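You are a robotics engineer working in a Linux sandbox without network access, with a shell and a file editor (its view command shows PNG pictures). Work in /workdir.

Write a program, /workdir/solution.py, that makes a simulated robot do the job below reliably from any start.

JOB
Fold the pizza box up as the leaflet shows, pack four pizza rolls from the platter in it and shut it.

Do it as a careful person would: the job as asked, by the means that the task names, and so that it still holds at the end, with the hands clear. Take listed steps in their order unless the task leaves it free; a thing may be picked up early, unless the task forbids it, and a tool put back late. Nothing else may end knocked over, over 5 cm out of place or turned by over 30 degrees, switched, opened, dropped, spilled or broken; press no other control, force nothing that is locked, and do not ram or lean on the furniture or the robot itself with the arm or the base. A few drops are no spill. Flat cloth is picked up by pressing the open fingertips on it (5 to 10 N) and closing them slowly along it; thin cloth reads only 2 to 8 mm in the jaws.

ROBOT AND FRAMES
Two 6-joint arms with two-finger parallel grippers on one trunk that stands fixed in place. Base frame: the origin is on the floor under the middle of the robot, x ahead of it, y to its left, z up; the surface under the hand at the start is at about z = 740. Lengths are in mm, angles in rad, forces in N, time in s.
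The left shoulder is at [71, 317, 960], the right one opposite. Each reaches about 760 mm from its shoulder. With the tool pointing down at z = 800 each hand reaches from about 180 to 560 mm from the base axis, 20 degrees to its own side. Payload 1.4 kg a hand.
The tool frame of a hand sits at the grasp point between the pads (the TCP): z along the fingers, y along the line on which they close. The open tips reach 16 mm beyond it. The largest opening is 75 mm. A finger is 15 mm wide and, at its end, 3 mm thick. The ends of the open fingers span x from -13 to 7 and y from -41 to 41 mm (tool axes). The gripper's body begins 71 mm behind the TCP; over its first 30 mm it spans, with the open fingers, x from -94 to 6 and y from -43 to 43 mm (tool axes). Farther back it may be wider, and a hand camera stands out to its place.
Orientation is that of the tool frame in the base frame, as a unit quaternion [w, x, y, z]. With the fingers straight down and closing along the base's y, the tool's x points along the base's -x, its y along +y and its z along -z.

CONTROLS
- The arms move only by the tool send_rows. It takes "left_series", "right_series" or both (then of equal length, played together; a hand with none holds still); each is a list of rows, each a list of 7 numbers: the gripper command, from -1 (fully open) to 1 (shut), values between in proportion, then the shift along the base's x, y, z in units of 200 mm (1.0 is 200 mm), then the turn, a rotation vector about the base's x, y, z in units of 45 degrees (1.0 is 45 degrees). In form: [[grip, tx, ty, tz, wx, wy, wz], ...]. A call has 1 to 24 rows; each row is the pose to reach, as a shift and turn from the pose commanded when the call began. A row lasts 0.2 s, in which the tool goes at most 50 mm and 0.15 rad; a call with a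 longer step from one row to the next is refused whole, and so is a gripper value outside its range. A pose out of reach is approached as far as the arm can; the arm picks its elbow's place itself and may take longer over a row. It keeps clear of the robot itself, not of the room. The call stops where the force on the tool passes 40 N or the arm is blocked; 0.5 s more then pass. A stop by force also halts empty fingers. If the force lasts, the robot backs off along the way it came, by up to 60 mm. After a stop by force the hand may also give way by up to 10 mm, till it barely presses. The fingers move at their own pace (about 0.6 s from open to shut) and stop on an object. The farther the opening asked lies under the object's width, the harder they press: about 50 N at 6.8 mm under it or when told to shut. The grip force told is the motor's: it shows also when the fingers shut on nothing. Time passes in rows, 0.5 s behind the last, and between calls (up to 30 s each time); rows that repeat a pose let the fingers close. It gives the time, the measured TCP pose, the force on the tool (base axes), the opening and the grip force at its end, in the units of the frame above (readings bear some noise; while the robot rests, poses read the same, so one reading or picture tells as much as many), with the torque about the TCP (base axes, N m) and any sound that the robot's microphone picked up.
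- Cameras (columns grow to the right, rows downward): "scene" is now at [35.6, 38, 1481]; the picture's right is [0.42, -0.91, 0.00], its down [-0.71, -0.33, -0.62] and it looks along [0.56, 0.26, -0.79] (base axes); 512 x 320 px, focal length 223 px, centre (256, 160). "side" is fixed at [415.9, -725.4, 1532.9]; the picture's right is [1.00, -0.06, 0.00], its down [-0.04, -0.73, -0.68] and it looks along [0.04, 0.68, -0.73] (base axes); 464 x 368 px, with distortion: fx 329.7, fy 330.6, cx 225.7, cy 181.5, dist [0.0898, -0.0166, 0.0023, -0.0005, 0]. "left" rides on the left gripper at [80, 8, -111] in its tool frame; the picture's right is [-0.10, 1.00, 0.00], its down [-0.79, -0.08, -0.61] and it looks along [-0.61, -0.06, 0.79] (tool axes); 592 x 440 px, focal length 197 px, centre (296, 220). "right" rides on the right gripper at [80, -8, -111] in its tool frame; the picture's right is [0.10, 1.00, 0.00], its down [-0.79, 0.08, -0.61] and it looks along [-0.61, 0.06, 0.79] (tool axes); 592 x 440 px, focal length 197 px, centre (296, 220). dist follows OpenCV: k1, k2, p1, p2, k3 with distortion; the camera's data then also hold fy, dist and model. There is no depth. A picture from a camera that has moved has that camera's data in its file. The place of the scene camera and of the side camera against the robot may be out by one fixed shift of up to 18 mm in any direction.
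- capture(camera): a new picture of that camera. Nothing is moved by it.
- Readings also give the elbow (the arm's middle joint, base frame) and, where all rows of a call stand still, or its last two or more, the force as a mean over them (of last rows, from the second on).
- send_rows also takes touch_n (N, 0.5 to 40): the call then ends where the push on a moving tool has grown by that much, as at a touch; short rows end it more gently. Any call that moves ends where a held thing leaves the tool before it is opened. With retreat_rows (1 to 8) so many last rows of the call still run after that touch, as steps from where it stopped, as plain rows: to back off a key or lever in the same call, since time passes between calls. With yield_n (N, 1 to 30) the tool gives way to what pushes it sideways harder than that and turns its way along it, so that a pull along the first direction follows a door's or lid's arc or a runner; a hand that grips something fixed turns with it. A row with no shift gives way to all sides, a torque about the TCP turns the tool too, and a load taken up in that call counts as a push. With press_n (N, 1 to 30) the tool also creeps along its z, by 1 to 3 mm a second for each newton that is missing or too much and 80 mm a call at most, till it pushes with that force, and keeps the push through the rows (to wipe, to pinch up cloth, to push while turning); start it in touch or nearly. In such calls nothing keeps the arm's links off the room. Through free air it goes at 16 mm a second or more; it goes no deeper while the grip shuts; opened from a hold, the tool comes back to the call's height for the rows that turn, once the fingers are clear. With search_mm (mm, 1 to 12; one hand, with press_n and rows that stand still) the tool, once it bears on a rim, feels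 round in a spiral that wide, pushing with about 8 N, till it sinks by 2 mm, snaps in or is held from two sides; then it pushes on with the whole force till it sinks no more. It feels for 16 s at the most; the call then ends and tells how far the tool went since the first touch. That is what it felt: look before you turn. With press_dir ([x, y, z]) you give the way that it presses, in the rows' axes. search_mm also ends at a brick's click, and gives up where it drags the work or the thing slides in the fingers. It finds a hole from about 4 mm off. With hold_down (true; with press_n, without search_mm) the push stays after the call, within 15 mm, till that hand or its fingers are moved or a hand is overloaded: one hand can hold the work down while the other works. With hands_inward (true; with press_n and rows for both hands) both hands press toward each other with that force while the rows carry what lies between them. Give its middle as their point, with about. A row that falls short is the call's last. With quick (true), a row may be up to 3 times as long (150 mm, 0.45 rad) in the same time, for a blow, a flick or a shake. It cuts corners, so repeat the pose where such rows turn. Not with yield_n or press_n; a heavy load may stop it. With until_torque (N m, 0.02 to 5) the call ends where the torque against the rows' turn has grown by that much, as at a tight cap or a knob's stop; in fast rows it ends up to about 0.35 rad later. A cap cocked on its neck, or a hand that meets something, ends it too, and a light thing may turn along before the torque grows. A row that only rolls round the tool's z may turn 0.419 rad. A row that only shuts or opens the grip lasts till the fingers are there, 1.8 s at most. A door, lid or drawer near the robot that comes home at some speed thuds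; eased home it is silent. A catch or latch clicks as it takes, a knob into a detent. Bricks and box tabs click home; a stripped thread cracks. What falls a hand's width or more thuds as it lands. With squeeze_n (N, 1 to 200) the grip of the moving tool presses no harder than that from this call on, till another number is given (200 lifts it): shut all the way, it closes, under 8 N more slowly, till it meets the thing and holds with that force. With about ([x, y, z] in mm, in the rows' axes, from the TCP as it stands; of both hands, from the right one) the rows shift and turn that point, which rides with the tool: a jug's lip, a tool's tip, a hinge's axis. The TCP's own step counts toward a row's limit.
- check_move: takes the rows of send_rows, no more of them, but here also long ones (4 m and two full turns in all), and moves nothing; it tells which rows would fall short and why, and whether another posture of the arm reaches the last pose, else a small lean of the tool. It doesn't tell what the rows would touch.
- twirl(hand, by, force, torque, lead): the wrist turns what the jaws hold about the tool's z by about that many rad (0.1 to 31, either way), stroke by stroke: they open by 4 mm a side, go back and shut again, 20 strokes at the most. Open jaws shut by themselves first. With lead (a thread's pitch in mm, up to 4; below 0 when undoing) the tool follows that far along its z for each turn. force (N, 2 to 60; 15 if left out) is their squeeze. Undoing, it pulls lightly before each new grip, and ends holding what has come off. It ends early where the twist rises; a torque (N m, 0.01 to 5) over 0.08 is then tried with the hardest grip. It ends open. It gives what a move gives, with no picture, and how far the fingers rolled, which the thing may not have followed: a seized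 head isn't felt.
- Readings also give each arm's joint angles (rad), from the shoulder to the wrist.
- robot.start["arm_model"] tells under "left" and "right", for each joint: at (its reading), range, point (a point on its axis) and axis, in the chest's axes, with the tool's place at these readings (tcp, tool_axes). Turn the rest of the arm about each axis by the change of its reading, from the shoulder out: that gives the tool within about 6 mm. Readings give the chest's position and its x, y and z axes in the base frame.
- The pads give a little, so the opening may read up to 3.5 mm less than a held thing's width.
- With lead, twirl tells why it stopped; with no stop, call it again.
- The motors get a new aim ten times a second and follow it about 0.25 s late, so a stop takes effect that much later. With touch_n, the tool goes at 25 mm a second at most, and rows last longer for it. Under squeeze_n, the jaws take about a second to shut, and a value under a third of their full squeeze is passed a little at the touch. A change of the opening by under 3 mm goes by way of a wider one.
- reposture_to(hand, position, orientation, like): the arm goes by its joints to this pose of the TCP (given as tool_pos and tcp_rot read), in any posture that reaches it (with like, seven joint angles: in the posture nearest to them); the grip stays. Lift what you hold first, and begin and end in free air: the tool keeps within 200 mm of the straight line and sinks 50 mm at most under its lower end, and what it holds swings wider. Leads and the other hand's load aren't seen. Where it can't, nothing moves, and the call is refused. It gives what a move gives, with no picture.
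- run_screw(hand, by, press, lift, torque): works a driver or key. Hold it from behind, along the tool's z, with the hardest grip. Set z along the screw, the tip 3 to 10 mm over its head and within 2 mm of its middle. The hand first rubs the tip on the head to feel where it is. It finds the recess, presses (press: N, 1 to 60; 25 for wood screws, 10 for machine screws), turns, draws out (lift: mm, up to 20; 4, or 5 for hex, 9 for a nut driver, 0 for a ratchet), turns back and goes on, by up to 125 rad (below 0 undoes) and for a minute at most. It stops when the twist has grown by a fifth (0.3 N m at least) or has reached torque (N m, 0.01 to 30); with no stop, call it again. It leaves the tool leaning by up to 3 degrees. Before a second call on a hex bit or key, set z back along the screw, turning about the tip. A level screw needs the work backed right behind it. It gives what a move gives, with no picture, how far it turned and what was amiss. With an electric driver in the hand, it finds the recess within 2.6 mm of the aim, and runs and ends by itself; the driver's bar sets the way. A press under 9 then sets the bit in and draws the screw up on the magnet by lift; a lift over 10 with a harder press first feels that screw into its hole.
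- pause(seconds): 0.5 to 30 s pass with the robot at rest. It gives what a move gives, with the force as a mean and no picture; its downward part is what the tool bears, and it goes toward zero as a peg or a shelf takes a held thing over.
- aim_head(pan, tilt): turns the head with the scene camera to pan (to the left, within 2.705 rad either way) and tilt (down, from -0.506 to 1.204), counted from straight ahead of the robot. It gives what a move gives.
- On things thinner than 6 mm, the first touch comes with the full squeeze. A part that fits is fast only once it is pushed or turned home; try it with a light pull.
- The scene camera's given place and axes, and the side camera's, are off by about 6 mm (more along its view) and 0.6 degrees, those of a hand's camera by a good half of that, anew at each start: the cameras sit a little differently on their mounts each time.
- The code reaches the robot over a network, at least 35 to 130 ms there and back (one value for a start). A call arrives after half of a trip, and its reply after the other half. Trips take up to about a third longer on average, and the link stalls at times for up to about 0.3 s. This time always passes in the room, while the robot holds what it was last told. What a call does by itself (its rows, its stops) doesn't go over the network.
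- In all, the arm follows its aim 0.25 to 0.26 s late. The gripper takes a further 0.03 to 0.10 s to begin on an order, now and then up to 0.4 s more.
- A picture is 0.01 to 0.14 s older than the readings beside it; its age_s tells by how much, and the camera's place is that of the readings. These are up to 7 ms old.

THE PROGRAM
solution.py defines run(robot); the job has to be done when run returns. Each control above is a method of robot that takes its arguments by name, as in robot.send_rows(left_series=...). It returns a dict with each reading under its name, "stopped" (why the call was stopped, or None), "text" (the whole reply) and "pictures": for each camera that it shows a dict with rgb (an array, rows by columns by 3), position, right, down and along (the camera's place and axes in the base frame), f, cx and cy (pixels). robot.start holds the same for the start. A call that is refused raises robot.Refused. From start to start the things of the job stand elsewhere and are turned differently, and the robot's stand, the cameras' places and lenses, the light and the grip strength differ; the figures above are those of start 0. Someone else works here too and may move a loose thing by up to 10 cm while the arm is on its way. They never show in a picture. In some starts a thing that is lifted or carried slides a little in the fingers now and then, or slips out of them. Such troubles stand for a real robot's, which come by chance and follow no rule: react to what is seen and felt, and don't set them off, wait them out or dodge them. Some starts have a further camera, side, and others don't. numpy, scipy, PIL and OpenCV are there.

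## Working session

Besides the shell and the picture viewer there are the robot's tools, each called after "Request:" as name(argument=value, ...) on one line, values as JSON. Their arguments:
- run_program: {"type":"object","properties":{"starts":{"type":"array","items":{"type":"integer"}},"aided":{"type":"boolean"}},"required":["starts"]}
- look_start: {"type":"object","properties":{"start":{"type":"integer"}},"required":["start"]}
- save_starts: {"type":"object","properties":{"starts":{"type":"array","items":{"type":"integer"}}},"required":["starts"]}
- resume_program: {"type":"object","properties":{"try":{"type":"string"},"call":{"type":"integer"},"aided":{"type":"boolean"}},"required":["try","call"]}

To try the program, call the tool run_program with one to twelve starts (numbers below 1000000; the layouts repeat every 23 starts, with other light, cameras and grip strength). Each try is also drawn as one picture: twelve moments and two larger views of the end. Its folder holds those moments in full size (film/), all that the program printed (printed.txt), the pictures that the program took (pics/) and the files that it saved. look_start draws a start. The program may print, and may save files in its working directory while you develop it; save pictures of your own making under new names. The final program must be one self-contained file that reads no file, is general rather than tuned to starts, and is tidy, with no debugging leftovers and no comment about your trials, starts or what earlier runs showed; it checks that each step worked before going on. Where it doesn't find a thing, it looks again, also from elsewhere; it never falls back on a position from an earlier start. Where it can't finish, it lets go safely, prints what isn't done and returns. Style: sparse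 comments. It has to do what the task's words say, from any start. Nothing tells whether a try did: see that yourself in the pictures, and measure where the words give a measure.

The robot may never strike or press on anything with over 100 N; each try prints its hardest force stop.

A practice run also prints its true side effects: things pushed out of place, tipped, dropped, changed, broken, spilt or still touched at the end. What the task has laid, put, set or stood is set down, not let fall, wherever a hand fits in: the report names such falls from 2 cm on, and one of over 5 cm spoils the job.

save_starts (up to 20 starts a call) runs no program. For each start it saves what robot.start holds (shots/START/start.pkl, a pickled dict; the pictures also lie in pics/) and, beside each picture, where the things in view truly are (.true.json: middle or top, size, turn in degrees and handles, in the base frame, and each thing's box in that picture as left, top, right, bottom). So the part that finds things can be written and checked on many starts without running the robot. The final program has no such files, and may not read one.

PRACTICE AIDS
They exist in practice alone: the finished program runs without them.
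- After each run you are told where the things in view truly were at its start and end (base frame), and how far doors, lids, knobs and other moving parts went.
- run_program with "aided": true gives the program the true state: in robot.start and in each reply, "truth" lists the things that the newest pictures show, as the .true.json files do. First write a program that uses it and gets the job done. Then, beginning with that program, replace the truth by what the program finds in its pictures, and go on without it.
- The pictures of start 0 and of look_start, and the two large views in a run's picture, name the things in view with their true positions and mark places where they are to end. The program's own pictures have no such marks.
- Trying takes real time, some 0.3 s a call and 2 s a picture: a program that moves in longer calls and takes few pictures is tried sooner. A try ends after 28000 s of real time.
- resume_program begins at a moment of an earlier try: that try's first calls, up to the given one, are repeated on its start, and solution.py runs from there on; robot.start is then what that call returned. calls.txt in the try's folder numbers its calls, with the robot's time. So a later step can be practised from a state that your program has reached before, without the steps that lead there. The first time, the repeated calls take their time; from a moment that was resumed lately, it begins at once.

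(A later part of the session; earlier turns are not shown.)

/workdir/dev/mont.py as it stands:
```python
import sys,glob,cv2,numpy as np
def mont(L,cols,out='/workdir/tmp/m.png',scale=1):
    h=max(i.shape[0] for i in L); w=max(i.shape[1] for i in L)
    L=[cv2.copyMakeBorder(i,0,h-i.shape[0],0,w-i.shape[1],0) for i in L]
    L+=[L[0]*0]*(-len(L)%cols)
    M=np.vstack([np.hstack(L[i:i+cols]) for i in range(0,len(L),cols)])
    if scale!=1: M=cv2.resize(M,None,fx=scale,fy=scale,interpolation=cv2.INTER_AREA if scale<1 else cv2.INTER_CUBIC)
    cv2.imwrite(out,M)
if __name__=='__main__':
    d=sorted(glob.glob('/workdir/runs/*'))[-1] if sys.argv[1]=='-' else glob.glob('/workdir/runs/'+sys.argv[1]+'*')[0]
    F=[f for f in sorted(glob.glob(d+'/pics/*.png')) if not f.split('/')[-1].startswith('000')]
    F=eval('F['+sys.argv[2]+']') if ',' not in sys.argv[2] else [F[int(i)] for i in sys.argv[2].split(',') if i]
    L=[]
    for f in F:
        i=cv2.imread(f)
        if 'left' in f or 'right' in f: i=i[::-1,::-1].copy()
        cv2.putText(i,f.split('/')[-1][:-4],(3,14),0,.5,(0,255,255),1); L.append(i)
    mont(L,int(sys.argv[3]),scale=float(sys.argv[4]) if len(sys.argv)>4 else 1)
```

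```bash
        doubled, gripped = 6.5 < self.jaws(LEFT) < 14, self.at(LEFT)
        frame, M = self.crease('FW'), gripped
        for deg in (4, 8, 12):
            if doubled and not self.clicked:
                M = frame @ about([0, 1.5, 48], [rad(deg), 0, 0]) @ inv(frame) @ gripped
                self.to(LEFT, M, 0, [0, 0, -.4 * deg])
        self.to(LEFT, raised(M, 2), 30)
        self.to(LEFT, raised(gripped, 65), squeeze_n=200)
        return doubled

    def press_tabs(self, offset):
        """Feels where the doubled wall stands, then presses on its top till the tabs click."""
        def pose(flip, z, X=93.3):
            return finger(crease(FLAT, 'FW'), 0, X - 96.6, z - 1.5, 90, 0, flip)

        flip, = self.approach(RIGHT, 34, product(FLIPS), lambda flip: [pose(flip, 90), pose(flip, 30)])
        self.grip(RIGHT, pose(flip, 32), 34)
        doubled, X = 6.5 < self.jaws(RIGHT) < 12, self.tip(RIGHT)[0] + offset
        self.let_go(RIGHT, pose(flip, 32), 24, 32)
        if doubled:
            self.exact(RIGHT, pose(flip, 58, X), 0, .8)
            for force in (0, 6, 12, 18, 24):
                if not self.clicked and self.tip(RIGHT)[2] > 44:
                    self.to(RIGHT, pose(flip, 51, X), 0, [0, 0, -force])
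        self.to(RIGHT, pose(flip, 95, X))
        return doubled

    def front(self):
        if not self.est.locked:
            self.settle(385, 55, -182)
            self.roll_front()
        self.park(LEFT)
        for offset in (-1, 1.5, -3):
            if not self.clicked and not self.press_tabs(offset):
                self.est.locked = False
                self.expect(FW=(0, 55, 90), WT=(0, 45, 90), IW=(0, 50, 105))
                raise Stuck('the front wall has sprung open')
        if not self.clicked:
            raise Stuck('the tabs do not click home')
        self.look(RIGHT)

    # The back wall

    def packing_place(self):
        self.settle(360, 80, -160, front=125)

    def back_wall(self):
        """Tips the box back onto its back wall, which creases that against the table."""
        def poses(top, *option):
            M = self.wall('nS', *option, depth=26)
            return [raised(M, 45)] + [rocked(a) @ M for a in np.linspace(0, top, 5)]

        self.packing_place()
        if self.est.angle('BW') < 20:
            for name in ('nBE', 'fBE'):
                self.turn_in(name, 78)
        options = product((86, 74, 60), (0, 25), FLIPS, (0, -15, 15, -30, 30))
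        top, *option = self.approach(
            RIGHT, 30, options, poses, lambda top, X, flip, pitch: X / 200 + abs(pitch) / 200 - top / 40,
            gap=30, skip=[name for name in NAMES if not hangs_on(name, 'LID')])
        M = self.wall('nS', *option, depth=26)
        if self.grip(RIGHT, M):
            self.move(RIGHT, [(raised(rocked(a) @ M, -3), 0) for a in np.linspace(5, top, 18)])
            self.stay(RIGHT, 2)
            self.move(RIGHT, [(rocked(a) @ M, 0) for a in np.linspace(top, 0, 18)])
        self.let_go(RIGHT, M)
        self.est.shake(5, 2)
        self.expect(BW=(0, lasting(top) - 8, 54))
        self.look(RIGHT)
        if self.est.angle('BW') < 12:
            self.peak['nBE'] = self.peak['fBE'] = 0
            raise Stuck('the back wall does not come up')

    # The rolls

    def in_box_frame(self, rolls):
        return [apply(inv(self.box), [*xy, TABLE])[:2] for xy in rolls]

    def plan_carry(self, roll, spot):
        """A tilt of the hand, and its yaws for taking a roll and for setting it down."""
        def best_yaw(xy, tilt, gap):
            return max((self.rate(LEFT, [grasp(xy, z, yaw, tilt) for z in (13, 78)], gap, ['base'], True)
                        - abs(yaw + 90) / 900, yaw) for yaw in range(-180, 180, 15))

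        plans = []
        for tilt in (0, 12, 24, 34, 42):
            (take, yaw_take), (put, yaw_put) = best_yaw(roll, tilt, 72), best_yaw(spot, tilt, 58)
            plans.append((min(take, put) - tilt / 200, tilt, yaw_take, yaw_put))
        if max(plans)[0] == -np.inf:
            raise Stuck('a roll is out of reach')
        return max(plans)[1:]

    def holds_roll(self):
        return 28 < self.jaws(LEFT) < 58 and self.opening[LEFT] == 0

    def set_down(self, xy, *turn):
        self.exact(LEFT, grasp(xy, 36, *turn), None, 2)
        if self.holds_roll():
            self.to(LEFT, grasp(xy, 11, *turn), step=12)
        self.stay(LEFT, 3, 60)
        self.to(LEFT, grasp(xy, 85, *turn))

    def carry(self, roll, spot):
        tilt, yaw_take, yaw_put = self.plan_carry(roll, spot)
        self.travel(LEFT, grasp(roll, 85, yaw_take, tilt), 72)
        C = self.est.camera(LEFT, self.q(LEFT))[0]
        seen = self.in_box_frame(find_rolls(self.capture(LEFT), C, self.edge))
        close = [xy for xy in seen if norm(xy - roll) < 35]
        if not close:
            return
        roll = close[0]
        self.exact(LEFT, grasp(roll, 40, yaw_take, tilt), 72, 2)
        self.to(LEFT, grasp(roll, 13, yaw_take, tilt), step=15)
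        self.stay(LEFT, 1, 0, squeeze_n=7)
        self.stay(LEFT, 4)
        self.to(LEFT, grasp(roll, 45, yaw_take, tilt), step=15)
        self.bias[LEFT] = np.zeros(3)
        if roll[0] > 155 and self.holds_roll():
            before, gate = self.box, (155, spot[1])
            self.to(LEFT, grasp(gate, 45, yaw_put, tilt), step=30)
            if not self.fit(self.view(LEFT)) or apart(before, self.box, 20, .15) > 1:
                place = apply(inv(self.box) @ before, [*roll, 0])[:2]
                yaw = yaw_take + np.degrees(change(self.box, before)[1][2])
                self.to(LEFT, grasp(place, 45, yaw, tilt), step=30)
                self.set_down(place, yaw, tilt)
                raise Stuck('the box is no longer where it was')
        if not self.holds_roll():
            self.to(LEFT, raised(self.at(LEFT), 45), 60)
            return
        self.move(LEFT, [(raised(self.at(LEFT), 29), 0), (grasp(spot, 74, yaw_put, tilt), 0)], step=30)
        self.set_down(spot, yaw_put, tilt)

    def pack(self):
        self.packing_place()
        for _ in range(10):
            for pan in (0, .45, -.3):
                rolls = find_rolls(*self.overview(pan), self.edge)
                if len(rolls) >= 4:
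                    break
            places = self.in_box_frame(rolls)
            if sum(abs(xy).max() < 80 for xy in places) >= 4:
                self.rolls = rolls
                return
            free = [spot for spot in SPOTS if all(norm(xy - spot) > 20 for xy in places)]
            loose = [k for k, xy in enumerate(places) if norm(SPOTS - xy, axis=1).min() > 20]
            if not loose:
                raise Stuck('no more rolls are to be seen')
            k = min(loose, key=lambda k: norm(places[k]))
            if abs(places[k]).max() < 90:
                free.sort(key=lambda spot: norm(spot - places[k]))
            self.rolls = rolls[:k] + rolls[k + 1:]
            self.carry(places[k], free[0])
        raise Stuck('the rolls do not get into the box')

    # The lid

    def behind_lid(self, wall, lid, flip, pitch, off=1.5):
        """The pose with the shut fingers on the lid's outside, at these angles of back wall and lid."""
        slope = wall + lid
        tip = (polar(48.1, wall) + polar(np.interp(slope, [50, 95], [158, 125]), slope)
               + polar(off, slope - 90))
        return finger(crease(FLAT, 'BW'), 0, *tip, np.interp(slope, [90, 180], [45, 70]), 0,
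                      flip, pitch, -1)

    def swing_lid(self):
        """The right hand swings the lid over; the left backs the box, then tucks the flap in."""
        def horn(X, z, phi, flip, pitch):
            return finger(crease(FLAT, 'FW'), 0, X - 96.6, z - 1.5, phi, 0, flip, pitch)

        def pushes(*option):
            return ([self.behind_lid(max(wall - 10, 15), lid, *option, off=30)]
                    + [self.behind_lid(*angles, *option) for angles in arc + [(89, 90)]])

        def horns(*option):
            return [horn(*place, *option) for place in ((125, 70, 55), (101, 38, 55), (77, 59, 72))]

        def push(angles, most):
            self.expect(BW=(15, angles[0], 90), LID=(0, max(angles[1] - 3, 0), 93))
            if self.follow(RIGHT, self.behind_lid(*angles, *right), 0, most, 3.5) > 15:
                raise Stuck('the lid jams')

        def tuck(X, z):
            self.follow(LEFT, horn(X, z, 72, *left), most=5)

        wall, lid = self.est.angle('BW'), max(self.est.angle('LID'), 0)
        arc = [(a, lid + 4) for a in np.linspace(wall, 89, int(abs(89 - wall) / 18) + 2)]
        arc += [(89, a) for a in (15, 25, 35, 45, 54, 61, 67) if a > lid + 6]
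        options = list(product(FLIPS, (0, -15, 15)))
        right = self.choose(RIGHT, options, pushes, lambda flip, pitch: abs(pitch) / 100, gap=0)
        Q = postures(RIGHT, [self.aim(RIGHT, M) for M in pushes(*right)])[0]
        self.travel(RIGHT, drawn_back(pushes(*right)[0], 60), 0)
        left = self.approach(LEFT, 0, options, horns, lambda flip, pitch: abs(pitch) / 200,
                             gap=0, others=Q)
        self.exact(LEFT, horn(101, 38, 55, *left), 0)
        self.to(RIGHT, pushes(*right)[0])
        for angles in arc:
            push(angles, 6)
        self.move(LEFT, [(horn(135, 50, 72, *left), 0), (horn(125, 80, 72, *left), 0)])
        push((89, 72), 8)
        angles = dict(BW=90, LID=70, FL=np.clip(self.est.angle('FL'), 52, 60))
        X, _, z = apply(frames(rad([angles.get(name, 0) for name in HINGES]))['FL'], [-367.3, 0, 0])
        self.exact(LEFT, horn(X + 10, z - 15, 72, *left), 0)
        for place in np.linspace([X, z - 15], [77, 59], 4):
            tuck(*place)
        push((89, 76), 8)
        push((89, 80), 8)
        tuck(84, 59)
        push((89, 85), 8)
        self.to(LEFT, horn(115, 88, 72, *left))
        for angle in (88, 92, 95):
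            push((89, angle), 10)
        self.to(RIGHT, raised(self.behind_lid(89, 90, *right), 70), step=10)

    def lid_state(self):
        """The angles of back wall, lid and flap that fit a view of the box best."""
        self.park(LEFT)
        self.viewpoint(RIGHT, 110, 90, 130, (-30, -15, 15, 30))
        view = self.view(RIGHT)
        self.est.moved(RIGHT, view.q)
        self.est.shake(5, 2)
        fitted = self.est.updated(view, skip=['BW'])[0]
        states = [dict(BW=89, LID=92, FL=87)] + [
            dict(BW=wall, LID=lid, FL=55) for wall, lid in product(range(46, 89, 7), range(40, 83, 4))]
        return max(states, key=lambda state: fitted.score(view, **state))

    def shut(self):
        self.packing_place()
        for hand in HANDS:
            self.park(hand)
        try:
            self.swing_lid()
        except Stuck:
            self.release()
            if self.unsure:
                self.expect(BW=(15, 50, 90), LID=(0, lasting(self.est.angle('LID')), 90))
            raise
        self.est.guess('FL', 87, 3)
        self.robot.pause(seconds=3)
        state = self.lid_state()
        if state['LID'] < 90:
            self.expect(**{name: (deg - 9, deg, deg + 9) for name, deg in state.items()})
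            raise Stuck('the lid does not stay shut')

    # The whole

    def release(self):
        """Takes the force off both hands, lets go and parks them."""
        for hand in HANDS + HANDS:
            try:
                if apart(self.read(hand), PARKED[hand], 60, .3) > 1:
                    gap = self.jaws(hand)
                    self.play(hand, [(self.read(hand), gap + 20 if 1 < gap < 55 else gap)] * 2)
                    self.park(hand)
            except (Stuck, self.robot.Refused):
                self.command[hand] = self.read(hand)

    def attempt(self, name, step):
        for k in range(5):
            try:
                if k and step != self.find:
                    self.find()
                step()
                return True
            except (Stuck, self.robot.Refused, np.linalg.LinAlgError) as trouble:
                print(f'While trying to {name}: {trouble}.')
                self.release()
        return False

    def steps(self):
        return [('find the blank', self.find), ('fold the sides up', self.sides),
                ('turn the ears in', self.ears), ('lock the front wall', self.front),
                ('crease the wings and the flap', self.lid_edges),
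                ('raise the back wall', self.back_wall), ('pack the rolls', self.pack),
                ('shut the lid', self.shut)]

    def work(self):
        steps = self.steps()
        while steps and self.attempt(*steps[0]):
            steps.pop(0)
        self.release()
        print('Not done: ' + ', '.join(name for name, _ in steps) + '.' if steps else 'All done.')


def run(robot):
    Job(robot).work()
E
cat > ../dev/mk <<'E'
#!/bin/bash
cd /workdir; cat src/[a-d]_*.py > dev/sol.py
if [ "$1" = final ]; then cp dev/sol.py solution.py; else printf "import sys; sys.path.insert(0,'/workdir/dev'); sys.dont_write_bytecode=True\nfrom exp import run\n" > solution.py; fi
python3 -c "import sys; sys.path.insert(0,'dev'); import sol"
E
chmod +x ../dev/mk; ../dev/mk; wc -l ../dev/sol.py; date
```

```text
1804 ../dev/sol.py
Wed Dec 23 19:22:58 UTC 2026
```

```bash
cd /workdir; ls; wc -l src/*.py dev/sol.py; cat dev/mk; cat solution.py; cat dev/bot.py; cat dev/o; cat dev/v.py
```

```text
dev
pics
runs
shots
solution.py
src
start0
tmp
   363 src/a_geometry.py
   390 src/b_vision.py
   321 src/c_arms.py
   730 src/d_job.py
  1804 dev/sol.py
  3608 total
#!/bin/bash
cd /workdir; cat src/[a-d]_*.py > dev/sol.py
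if [ "$1" = final ]; then cp dev/sol.py solution.py; else printf "import sys; sys.path.insert(0,'/workdir/dev'); sys.dont_write_bytecode=True\nfrom exp import run\n" > solution.py; fi
python3 -c "import sys; sys.path.insert(0,'dev'); import sol"
import sys; sys.path.insert(0,'/workdir/dev'); sys.dont_write_bytecode=True
from exp import run
import pickle, numpy as np, cv2
from kin import *
H=('left','right')
class Log:
    def __init__(s,robot):
        s.r=robot; s.start=robot.start; s.Refused=robot.Refused; s.f=open('log.pkl','wb'); s.n=0
        s.put('start',{},robot.start)
    def put(s,name,kw,r):
        pickle.dump((name,kw,r),s.f); s.f.flush()
    def __getattr__(s,name):
        def f(**kw):
            r=getattr(s.r,name)(**kw); s.put(name,kw,r); s.n+=1; return r
        return f
def load(path):
    L=[]
    with open(path+'/log.pkl','rb') as f:
        while True:
            try: L.append(pickle.load(f))
            except EOFError: return L
def blend(A,B,t):
    return T(rotv(t*logr(B[:3,:3]@A[:3,:3].T))@A[:3,:3],A[:3,3]+t*(B[:3,3]-A[:3,3]))
class Bot:
    def __init__(s,robot):
        s.r=robot; s.last=robot.start
        s.cmd={h:pose_of(s.last,h) for h in H}; s.gap={h:s.last[h+'_finger_gap'] for h in H}
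    def read(s,h): return pose_of(s.last,h)
    def rows(s,h,way,step,turn):
        A,g=s.cmd[h],s.gap[h]; out=[]
        for B,gb in way:
            gb=g if gb is None else gb
            n=int(max(np.linalg.norm(B[:3,3]-A[:3,3])/step,np.linalg.norm(logr(B[:3,:3]@A[:3,:3].T))/turn))+1
            out+=[(blend(A,B,k/n),gb) for k in range(1,n+1)]
            A,g=B,gb
        return out
    def play(s,ways,step=40,turn=.13,**kw):
        R={h:s.rows(h,w,step,turn) for h,w in ways.items()}
        n=max(map(len,R.values()))
        for h in R:
            R[h]+=R[h][-1:]*(n-len(R[h]))
            m=min(ik(h,M)[1] for M,_ in R[h])
            if m<0: raise RuntimeError(f'REACH {h} {m:.3f}')
        size=-(-n//-(-n//23))
        for i in range(0,n,size):
            a={}
            for h in R:
                A=s.cmd[h]
                a[h+'_series']=[[float(np.clip(1-g/37.5,-1,1)),*map(float,(M[:3,3]-A[:3,3])/200),*map(float,logr(M[:3,:3]@A[:3,:3].T)/(np.pi/4))] for M,g in R[h][i:i+size]]
            r=s.last=s.r.send_rows(**a,**kw)
            for h in R: s.cmd[h],s.gap[h]=R[h][i:i+size][-1]
            extra=[l for l in r['text'].split('\n') if not l.startswith(('t:','left_','right_','chest','head','left joints','right joints','stops so'))]
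            if extra: print('   >',r['t'],extra)
            if r['stopped'] or 'out of reach' in r['text']:
                for h in R: s.cmd[h]=s.read(h)
                return False
        return True
    def go(s,h,M,gap=None,**kw): return s.play({h:[(M,gap)]},**kw)
    def snap(s,c):
        r=s.r.capture(camera=c); s.truth=r.get('truth'); return r['pictures'][c]
#!/bin/bash
d=$(ls -d /workdir/runs/* | tail -1); [ -n "$1" ] && [ "$1" != - ] && d=$(ls -d /workdir/runs/$1* | tail -1)
cut -c1-210 $d/out.txt | tail -n ${2:-200}; tail -5 $d/printed.txt | cut -c1-200
import sys,glob,cv2
sys.path.insert(0,'/workdir/dev')
from mont import mont
d=sorted(glob.glob('/workdir/runs/*'))[-1] if sys.argv[1]=='-' else sorted(glob.glob('/workdir/runs/'+sys.argv[1]+'*'))[0]
L=[]
for k in sys.argv[2].split(','):
    f=glob.glob(f'{d}/film/{int(k[1:]):02d}_*')[0] if k[0]=='f' else glob.glob(f'{d}/pics/{int(k[1:]):03d}_*.png')[0] if k[0]=='p' else f'{d}/o{int(k):02d}.png'
    i=cv2.imread(f)
    if k[0]=='p' and 'scene' not in f and 'side' not in f: i=i[::-1,::-1].copy()
    if k[0] not in 'fp': i=cv2.resize(i,None,fx=.5,fy=.5,interpolation=cv2.INTER_AREA)
    cv2.putText(i,k,(3,14),0,.5,(0,255,255),1); L.append(i)
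mont(L,int(sys.argv[3]) if len(sys.argv)>3 else 2,scale=float(sys.argv[4]) if len(sys.argv)>4 else 1)
```

```bash
cd /workdir; cat src/a_geometry.py
```

```text
"""Folds a pizza box from its flat blank, packs four rolls in it and shuts it.

Lengths are in mm. The box frame stands on the table under the middle of the base panel, X toward
the front wall and Y toward the near side. In panel names n is near and f is far; S is a side,
FE and BE are ears, FW, WT and IW make the front wall, BW is the back wall, W a wing, FL the flap.
"""
import copy
import re
from itertools import cycle, product

import cv2
import numpy as np
from scipy.ndimage import map_coordinates
from scipy.spatial.transform import Rotation

HANDS = LEFT, RIGHT = 'left', 'right'
TABLE = 740
UP = np.array([0, 0, 1.])
DOWN = np.diag([-1., 1, -1])
rad, norm = np.radians, np.linalg.norm


class Stuck(Exception):
    """A step cannot go on as things stand."""


# ---- Rigid motions

def rotv(w):
    angle = np.sqrt(np.dot(w, w))
    if angle < 1e-12:
        return np.eye(3)
    x, y, z = np.asarray(w) / angle
    K = np.array([[0, -z, y], [z, 0, -x], [-y, x, 0]])
    return np.eye(3) + np.sin(angle) * K + (1 - np.cos(angle)) * K @ K


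def rx(deg):
    return rotv([rad(deg), 0, 0])


def ry(deg):
    return rotv([0, rad(deg), 0])


def rz(deg):
    return rotv([0, 0, rad(deg)])


def T(R=None, p=(0, 0, 0)):
    M = np.eye(4)
    M[:3, 3] = p
    if R is not None:
        M[:3, :3] = R
    return M


def inv(M):
    return T(M[:3, :3].T, -M[:3, :3].T @ M[:3, 3])


def apply(M, points):
    return np.asarray(points, float) @ M[:3, :3].T + M[:3, 3]


def about(point, w):
    R = rotv(w)
    return T(R, point - R @ point)


def change(A, B):
    """The shift and the rotation vector that take pose A to pose B."""
    return B[:3, 3] - A[:3, 3], Rotation.from_matrix(B[:3, :3] @ A[:3, :3].T).as_rotvec()


def apart(A, B, mm, angle):
    """How many steps of this length or this turn lie between two poses."""
    shift, turn = change(A, B)
    return max(norm(shift) / mm, norm(turn) / angle)


def between(A, B, mm, angle):
    shift, turn = change(A, B)
    count = int(apart(A, B, mm, angle)) + 1
    return [T(rotv(t * turn) @ A[:3, :3], A[:3, 3] + t * shift)
            for t in np.arange(1, count + 1) / count]


def raised(M, dz):
    return T(None, [0, 0, dz]) @ M


def drawn_back(M, distance):
    return M @ T(None, [0, 0, -distance])


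def polar(r, deg):
    return r * np.array([np.cos(rad(deg)), np.sin(rad(deg))])


# ---- The arms

SIGN = {LEFT: -1, RIGHT: 1}
LIMITS = np.array([[-2.583, 3.019], [-1.535, 2.059], [.035, 3.054],
                   [-1.535, 1.535], [.035, 3.106], [-2.059, 2.059]])
STIFFNESS = np.array([80, 80, 80, 10, 10, 10])
UPPER_ARM, FOREARM, CRANK = 264., np.hypot(245, 60), np.arctan2(60, 245)
PARKED = {hand: T(DOWN, [215, -610 * SIGN[hand], 950]) for hand in HANDS}


def other(hand):
    return RIGHT if hand == LEFT else LEFT


def links(hand, Q):
    """For each posture in Q, the frames of the six links and of the tool."""
    s, Q = SIGN[hand], np.atleast_2d(Q).T
    A, out = np.eye(4), []
    for offset, axis, angle in (([60, -300 * s, 960], 2, s * Q[0]), ([20, 0, 0], 1, Q[1]),
                                ([0, 0, 264], 1, Q[2] - np.pi / 2),
                                ([245, 0, 60], 1, Q[3] - np.pi / 2),
                                ([0, 0, -74], 0, -s * (Q[4] - np.pi / 2)),
                                ([0, 0, 0], 2, -s * Q[5])):
        M = np.tile(T(None, offset), (len(angle), 1, 1))
        i, j = (axis + 1) % 3, (axis + 2) % 3
        M[:, i, i] = M[:, j, j] = np.cos(angle)
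        M[:, j, i], M[:, i, j] = np.sin(angle), -np.sin(angle)
        A = A @ M
        out.append(A)
    return out + [A @ T(DOWN, [-44, 0, -166.3])]


def fk(hand, q):
    return links(hand, q)[6][0]


def joint_axes(hand, q):
    """The tool's pose, and a point on and the direction of each joint's axis."""
    s, F = SIGN[hand], np.array(links(hand, q))[:, 0]
    local = [[0, 0, s], [0, 1, 0], [0, 1, 0], [0, 1, 0], [-s, 0, 0], [0, 0, -s]]
    return F[6], F[:6, :3, 3], np.einsum('nij,nj->ni', F[:6, :3, :3], local)


def ik(hand, M):
    """The joint angles for a pose and their least margin to a limit, below 0 out of reach."""
    s = SIGN[hand]
    wrist = apply(M, [-44, 0, -166.3]) - [60, -300 * s, 960]
    swing = np.arctan2(wrist[1], wrist[0])
    B = rotv([0, 0, -swing]) @ M[:3, :3] @ DOWN
    lean = np.arcsin(np.clip(-B[1, 2], -1, 1))
    pitch, roll = np.arctan2(B[0, 2], B[2, 2]), np.arctan2(B[1, 0], B[1, 1])
    r, z = np.hypot(*wrist[:2]) - 20 + 74 * np.sin(pitch), wrist[2] + 74 * np.cos(pitch)
    span = np.hypot(r, z)
    bend = np.arccos(np.clip((span**2 - UPPER_ARM**2 - FOREARM**2)
                             / (2 * UPPER_ARM * FOREARM), -1, 1))
    shoulder = np.arctan2(r, z) - np.arctan2(FOREARM * np.sin(bend),
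                                             UPPER_ARM + FOREARM * np.cos(bend))
    elbow = bend + CRANK
    q = np.array([s * swing, shoulder, elbow, pitch - shoulder - elbow + np.pi,
                  np.pi / 2 - s * lean, -s * roll])
    return q, min((q - LIMITS[:, 0]).min(), (LIMITS[:, 1] - q).min(),
                  (UPPER_ARM + FOREARM - 8 - span) / 100)


def postures(hand, poses):
    Q, margins = zip(*(ik(hand, M) for M in poses))
    return np.array(Q), min(margins)


def within_reach(hand, M):
    """A pose near M that keeps off the joint limits and off the stretched elbow."""
    q = ik(hand, M)[0]
    low = LIMITS[:, 0] + [.02, .02, .5, .02, .02, .02]
    q += max(low[2] - q[2], 0) * np.array([0, -.5, 1, -.5, 0, 0])
    return fk(hand, np.clip(q, low, LIMITS[:, 1] - .02))


def gravity_load(hand, q):
    """The weight's torque on the four middle joints, less its usual value."""
    _, points, axes = joint_axes(hand, q)
    F, torque = links(hand, q), np.zeros(6)
    for i, centre, kg in ((1, [0, 0, 132], 1.3), (2, [122, 0, 55], 1.), (3, [0, 0, -50], .45),
                          (4, [0, 0, -10], .4), (5, [-10, 0, -75], .75)):
        moment = np.cross(apply(F[i][0], centre) - points[:i + 1], [0, 0, -9.81e-3 * kg])
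        torque[:i + 1] += (moment * axes[:i + 1]).sum(1)
    return torque[1:5] - [10.5, 5, 0, 0]


def beads(a, b, radius, count):
    return [[*c, radius] for c in np.linspace(a, b, count)]


def finger_beads(gap):
    out = []
    for side, (x0, x1, z, r, count) in product((-1, 1), (
            (-4, 4, 13.5, 2.5, 2), (-16, 3, 0, 3.5, 3),
            (-31, 0, -20, 6.5, 3), (-48, -5, -40, 12, 3))):
        y = side * (gap / 2 + .8 * r)
        out += beads([x0, y, z], [x1, y, z], r, count)
    return out


ARM_BEADS = [(1, beads([0, 0, 60], [0, 0, 264], 45, 5)),
             (2, beads([0, 0, 0], [50, 0, 60], 45, 2) + beads([90, 0, 60], [245, 0, 60], 40, 5)),
             (3, beads([0, 0, 0], [60, 0, -25], 42, 2) + beads([70, 0, -74], [0, 0, -74], 38, 3)),
             (6, beads([-44, 0, -166], [-44, 0, -110], 34, 3)
              + beads([20, 0, -128], [85, 0, -118], 21, 4)
              + [b for y in (-32, 0, 32) for b in beads([-78, y, -76], [-10, y, -76], 18, 3)])]
FINGER_BEADS = len(finger_beads(0))


def spheres(hand, Q, gap):
    """Spheres that fill the arm in each posture: their centres and radii, the fingers last."""
    F, centres, radii = links(hand, Q), [], []
    for i, part in ARM_BEADS + [(6, finger_beads(gap))]:
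        part = np.array(part, float)
        centres.append(np.einsum('nij,kj->nki', F[i][:, :3, :3], part[:, :3])
                       + F[i][:, None, :3, 3])
        radii.append(part[:, 3])
    return np.concatenate(centres, 1), np.concatenate(radii)


def clear_of_room(P, r):
    """Clearance from the robot's own trunk and from the leaflet at the back of the table."""
    P, r = P[:, 5:], r[5:]
    gaps = [norm(np.maximum(np.maximum(low - P, P - high), 0), axis=-1) for low, high in
            np.array([[[-300, -430, 0], [180, 430, 880]], [[-100, -90, 880], [90, 90, 1600]]])]
    gaps.append(.97 * (610 - P[..., 0] + .25 * (P[..., 2] - TABLE)))
    return (np.min(gaps, 0) - r).min(1)


def clear_of_arm(P, r, P2, r2):
    keep = r > 10
    keep[-FINGER_BEADS::FINGER_BEADS // 2] = True
    distance = norm(P[:, keep, None] - P2[:, None, keep], axis=-1)
    return (distance - r[keep, None] - r2[keep]).min((1, 2))


# ---- The blank

def mirrored(half):
    return half + [(x, -y) for x, y in half[::-1]]


def blank():
    """For each panel: its parent, a point on its crease, the way from there into it, its outline."""
    panels = {
        'base': (None, (0, 0), (1, 0), mirrored([(96.6, 91.6), (-96.6, 91.6)])),
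        'FW': ('base', (96.6, 0), (1, 0), mirrored([(144.7, 92.5), (96.6, 92.5)])),
        'WT': ('FW', (144.7, 0), (1, 0), mirrored([(151.3, 88.5), (144.7, 88.5)])),
        'IW': ('WT', (151.3, 0), (1, 0), mirrored([(196.5, 33), (199.5, 35), (199.5, 66.5),
                                                   (196.5, 68.5), (196.5, 86.5), (151.3, 88.5)])),
        'BW': ('base', (-96.6, 0), (-1, 0), mirrored([(-96.6, 91.6), (-144.7, 91.6)])),
        'LID': ('BW', (-144.7, 0), (-1, 0), mirrored([(-144.7, 87), (-328, 87)])),
        'FL': ('LID', (-328, 0), (-1, 0), mirrored([(-328, 81.5), (-367.3, 71)]))}
    for side, m in (('n', 1), ('f', -1)):
        for name, parent, point, way, outline in (
                ('S', 'base', (0, 91.6), (0, 1),
                 [(93.2, 91.6), (93.2, 140), (-93.4, 140), (-93.4, 91.6)]),
                ('FE', side + 'S', (93.2, 116), (1, 0),
                 [(93.2, 94.9), (152.5, 94.9), (152.5, 127.3), (133.5, 137.9), (93.2, 137.9)]),
                ('BE', side + 'S', (-93.4, 116), (-1, 0),
                 [(-93.4, 138), (-130, 138), (-149, 127.5), (-149, 94.7), (-93.4, 94.7)]),
                ('W', 'LID', (-236, 87), (0, 1),
                 [(-150, 87), (-153, 96), (-159, 104), (-169, 112.5), (-180, 119.5),
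                  (-196, 126.8), (-305, 126.8), (-321.5, 87)])):
            panels[side + name] = (parent, (point[0], m * point[1]), (way[0], m * way[1]),
                                   [(x, m * y) for x, y in outline][::m])
    return panels


PANELS = blank()
NAMES = list(PANELS)
HINGES = NAMES[1:]
FLAT = np.zeros(len(HINGES))
SLOTS = [[(87.5, m * 32), (87.5, m * 68.5), (91.4, m * 68.5), (91.4, m * 32)][::m] for m in (1, -1)]
WIDTH = {'nS': 48.3, 'fS': 48.3, 'nW': 39.8, 'fW': 39.8, 'FL': 39.3}
LOCKED = dict(FW=89.6, WT=80, IW=100, nFE=90, fFE=90, nS=88.7, fS=88.7)


def hangs_on(name, root):
    return name is not None and (name == root or hangs_on(PANELS[name][0], root))


def frames(angles):
    """For each panel, the map from the flat blank, whose middle plane is z = 0, to the box frame."""
    F = {'base': T(None, [0, 0, 1.5])}
    for name, angle in zip(HINGES, angles):
        parent, point, (x, y), _ = PANELS[name]
        F[name] = F[parent] @ about([*point, 0], [y * angle, -x * angle, 0])
    return F


def crease(angles, name):
    """A crease's frame: x along it, y into its panel as if that lay flat."""
    parent, point, way, _ = PANELS[name]
    y = np.array([*way, 0.])
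    return frames(angles)[parent] @ T(np.c_[np.cross(y, UP), y, UP], [*point, 0])


def hull(outline):
    """A panel as half planes: outward normals and offsets."""
    corners = cv2.convexHull(np.float32(outline))[:, 0].astype(float)
    sides = np.roll(corners, -1, 0) - corners
    normals = np.c_[sides[:, 1], -sides[:, 0]] / norm(sides, axis=1)[:, None]
    normals *= np.sign(((corners - corners.mean(0)) * normals).sum(1))[:, None]
    return normals, (normals * corners).sum(1)


def edge_points():
    """Points on the cut edges and along the front wall's top: place, normal, panel, whether cut."""
    out = [([146.2, y, 0], [1, 0, 0], NAMES.index('FW'), False) for y in np.arange(-86, 87, 4.)]
    for i, (name, (parent, _, _, outline)) in enumerate(PANELS.items()):
        creases = [PANELS[c][1:3] for c in HINGES if name in (c, PANELS[c][0])]
        for ring in map(np.array, [outline] + (SLOTS if parent is None else [])):
            for a, b in zip(ring, np.roll(ring, -1, 0)):
                if any(abs((a - point) @ way) + abs((b - point) @ way) < .1
                       for point, way in creases):
                    continue
                count, (x, y) = int(norm(b - a) / 4), (b - a) / norm(b - a)
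                out += [([*(a + (b - a) * (k + .5) / count), 0], [y, -x, 0], i, True)
                        for k in range(count)]
    return map(np.array, zip(*out))


HULLS = [hull(PANELS[name][3]) for name in NAMES]
EDGE_POINT, EDGE_NORMAL, EDGE_PANEL, EDGE_CUT = edge_points()
EDGE_WHEN_LOCKED = ~np.isin(np.array(NAMES)[EDGE_PANEL], ['base', 'WT', 'IW', 'nFE', 'fFE'])
MOVED_BY = np.array([[hangs_on(name, hinge) for hinge in HINGES] for name in NAMES])


def clear_of_card(P, B, angles, skip):
    """Distance from the table and from the panels."""
    F, distance = frames(angles), P[..., 2] - B[2, 3]
    for name, (normals, offsets) in zip(NAMES, HULLS):
        if name not in skip:
            X = apply(inv(B @ F[name]), P)
            outside = np.maximum((X[..., :2] @ normals.T - offsets).max(-1), 0)
            distance = np.minimum(distance, np.hypot(outside, X[..., 2]) - 1.5)
    return distance


def finger(frame, x, y, z, phi, gap, flip, pitch=0, which=0):
    """The tool's pose with a fingertip at x, y, z of a crease's frame.

    The hand stands at phi degrees over that frame's y and closes across the crease. The tip is
    that of the outer finger (which = 1) or of the inner one (-1), or the point between them (0).
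    """
    R = rx(phi - 90) @ ry(pitch) @ rz(180 * flip) @ DOWN
    corner = np.clip(.5 - 60 * R[2, 0], -7, 6) if pitch else .5
    return frame @ T(R, [x, y, z] - R @ [corner, which * (-1)**flip * gap / 2, 16])


def over(X, Y, z, azimuth, lean=0):
    """The tool's pose with its tip over a point of the box frame, leaning along its own x."""
    return finger(T(rz(azimuth), [X, Y, 0]), 0, 0, z, 90, 0, 0, lean)


def lasting(peak):
    """The angle that a crease springs back to from this one."""
    return np.interp(peak, [14, 43, 91, 106, 120, 145, 160], [0, 17, 52, 55, 63, 82, 91])
```

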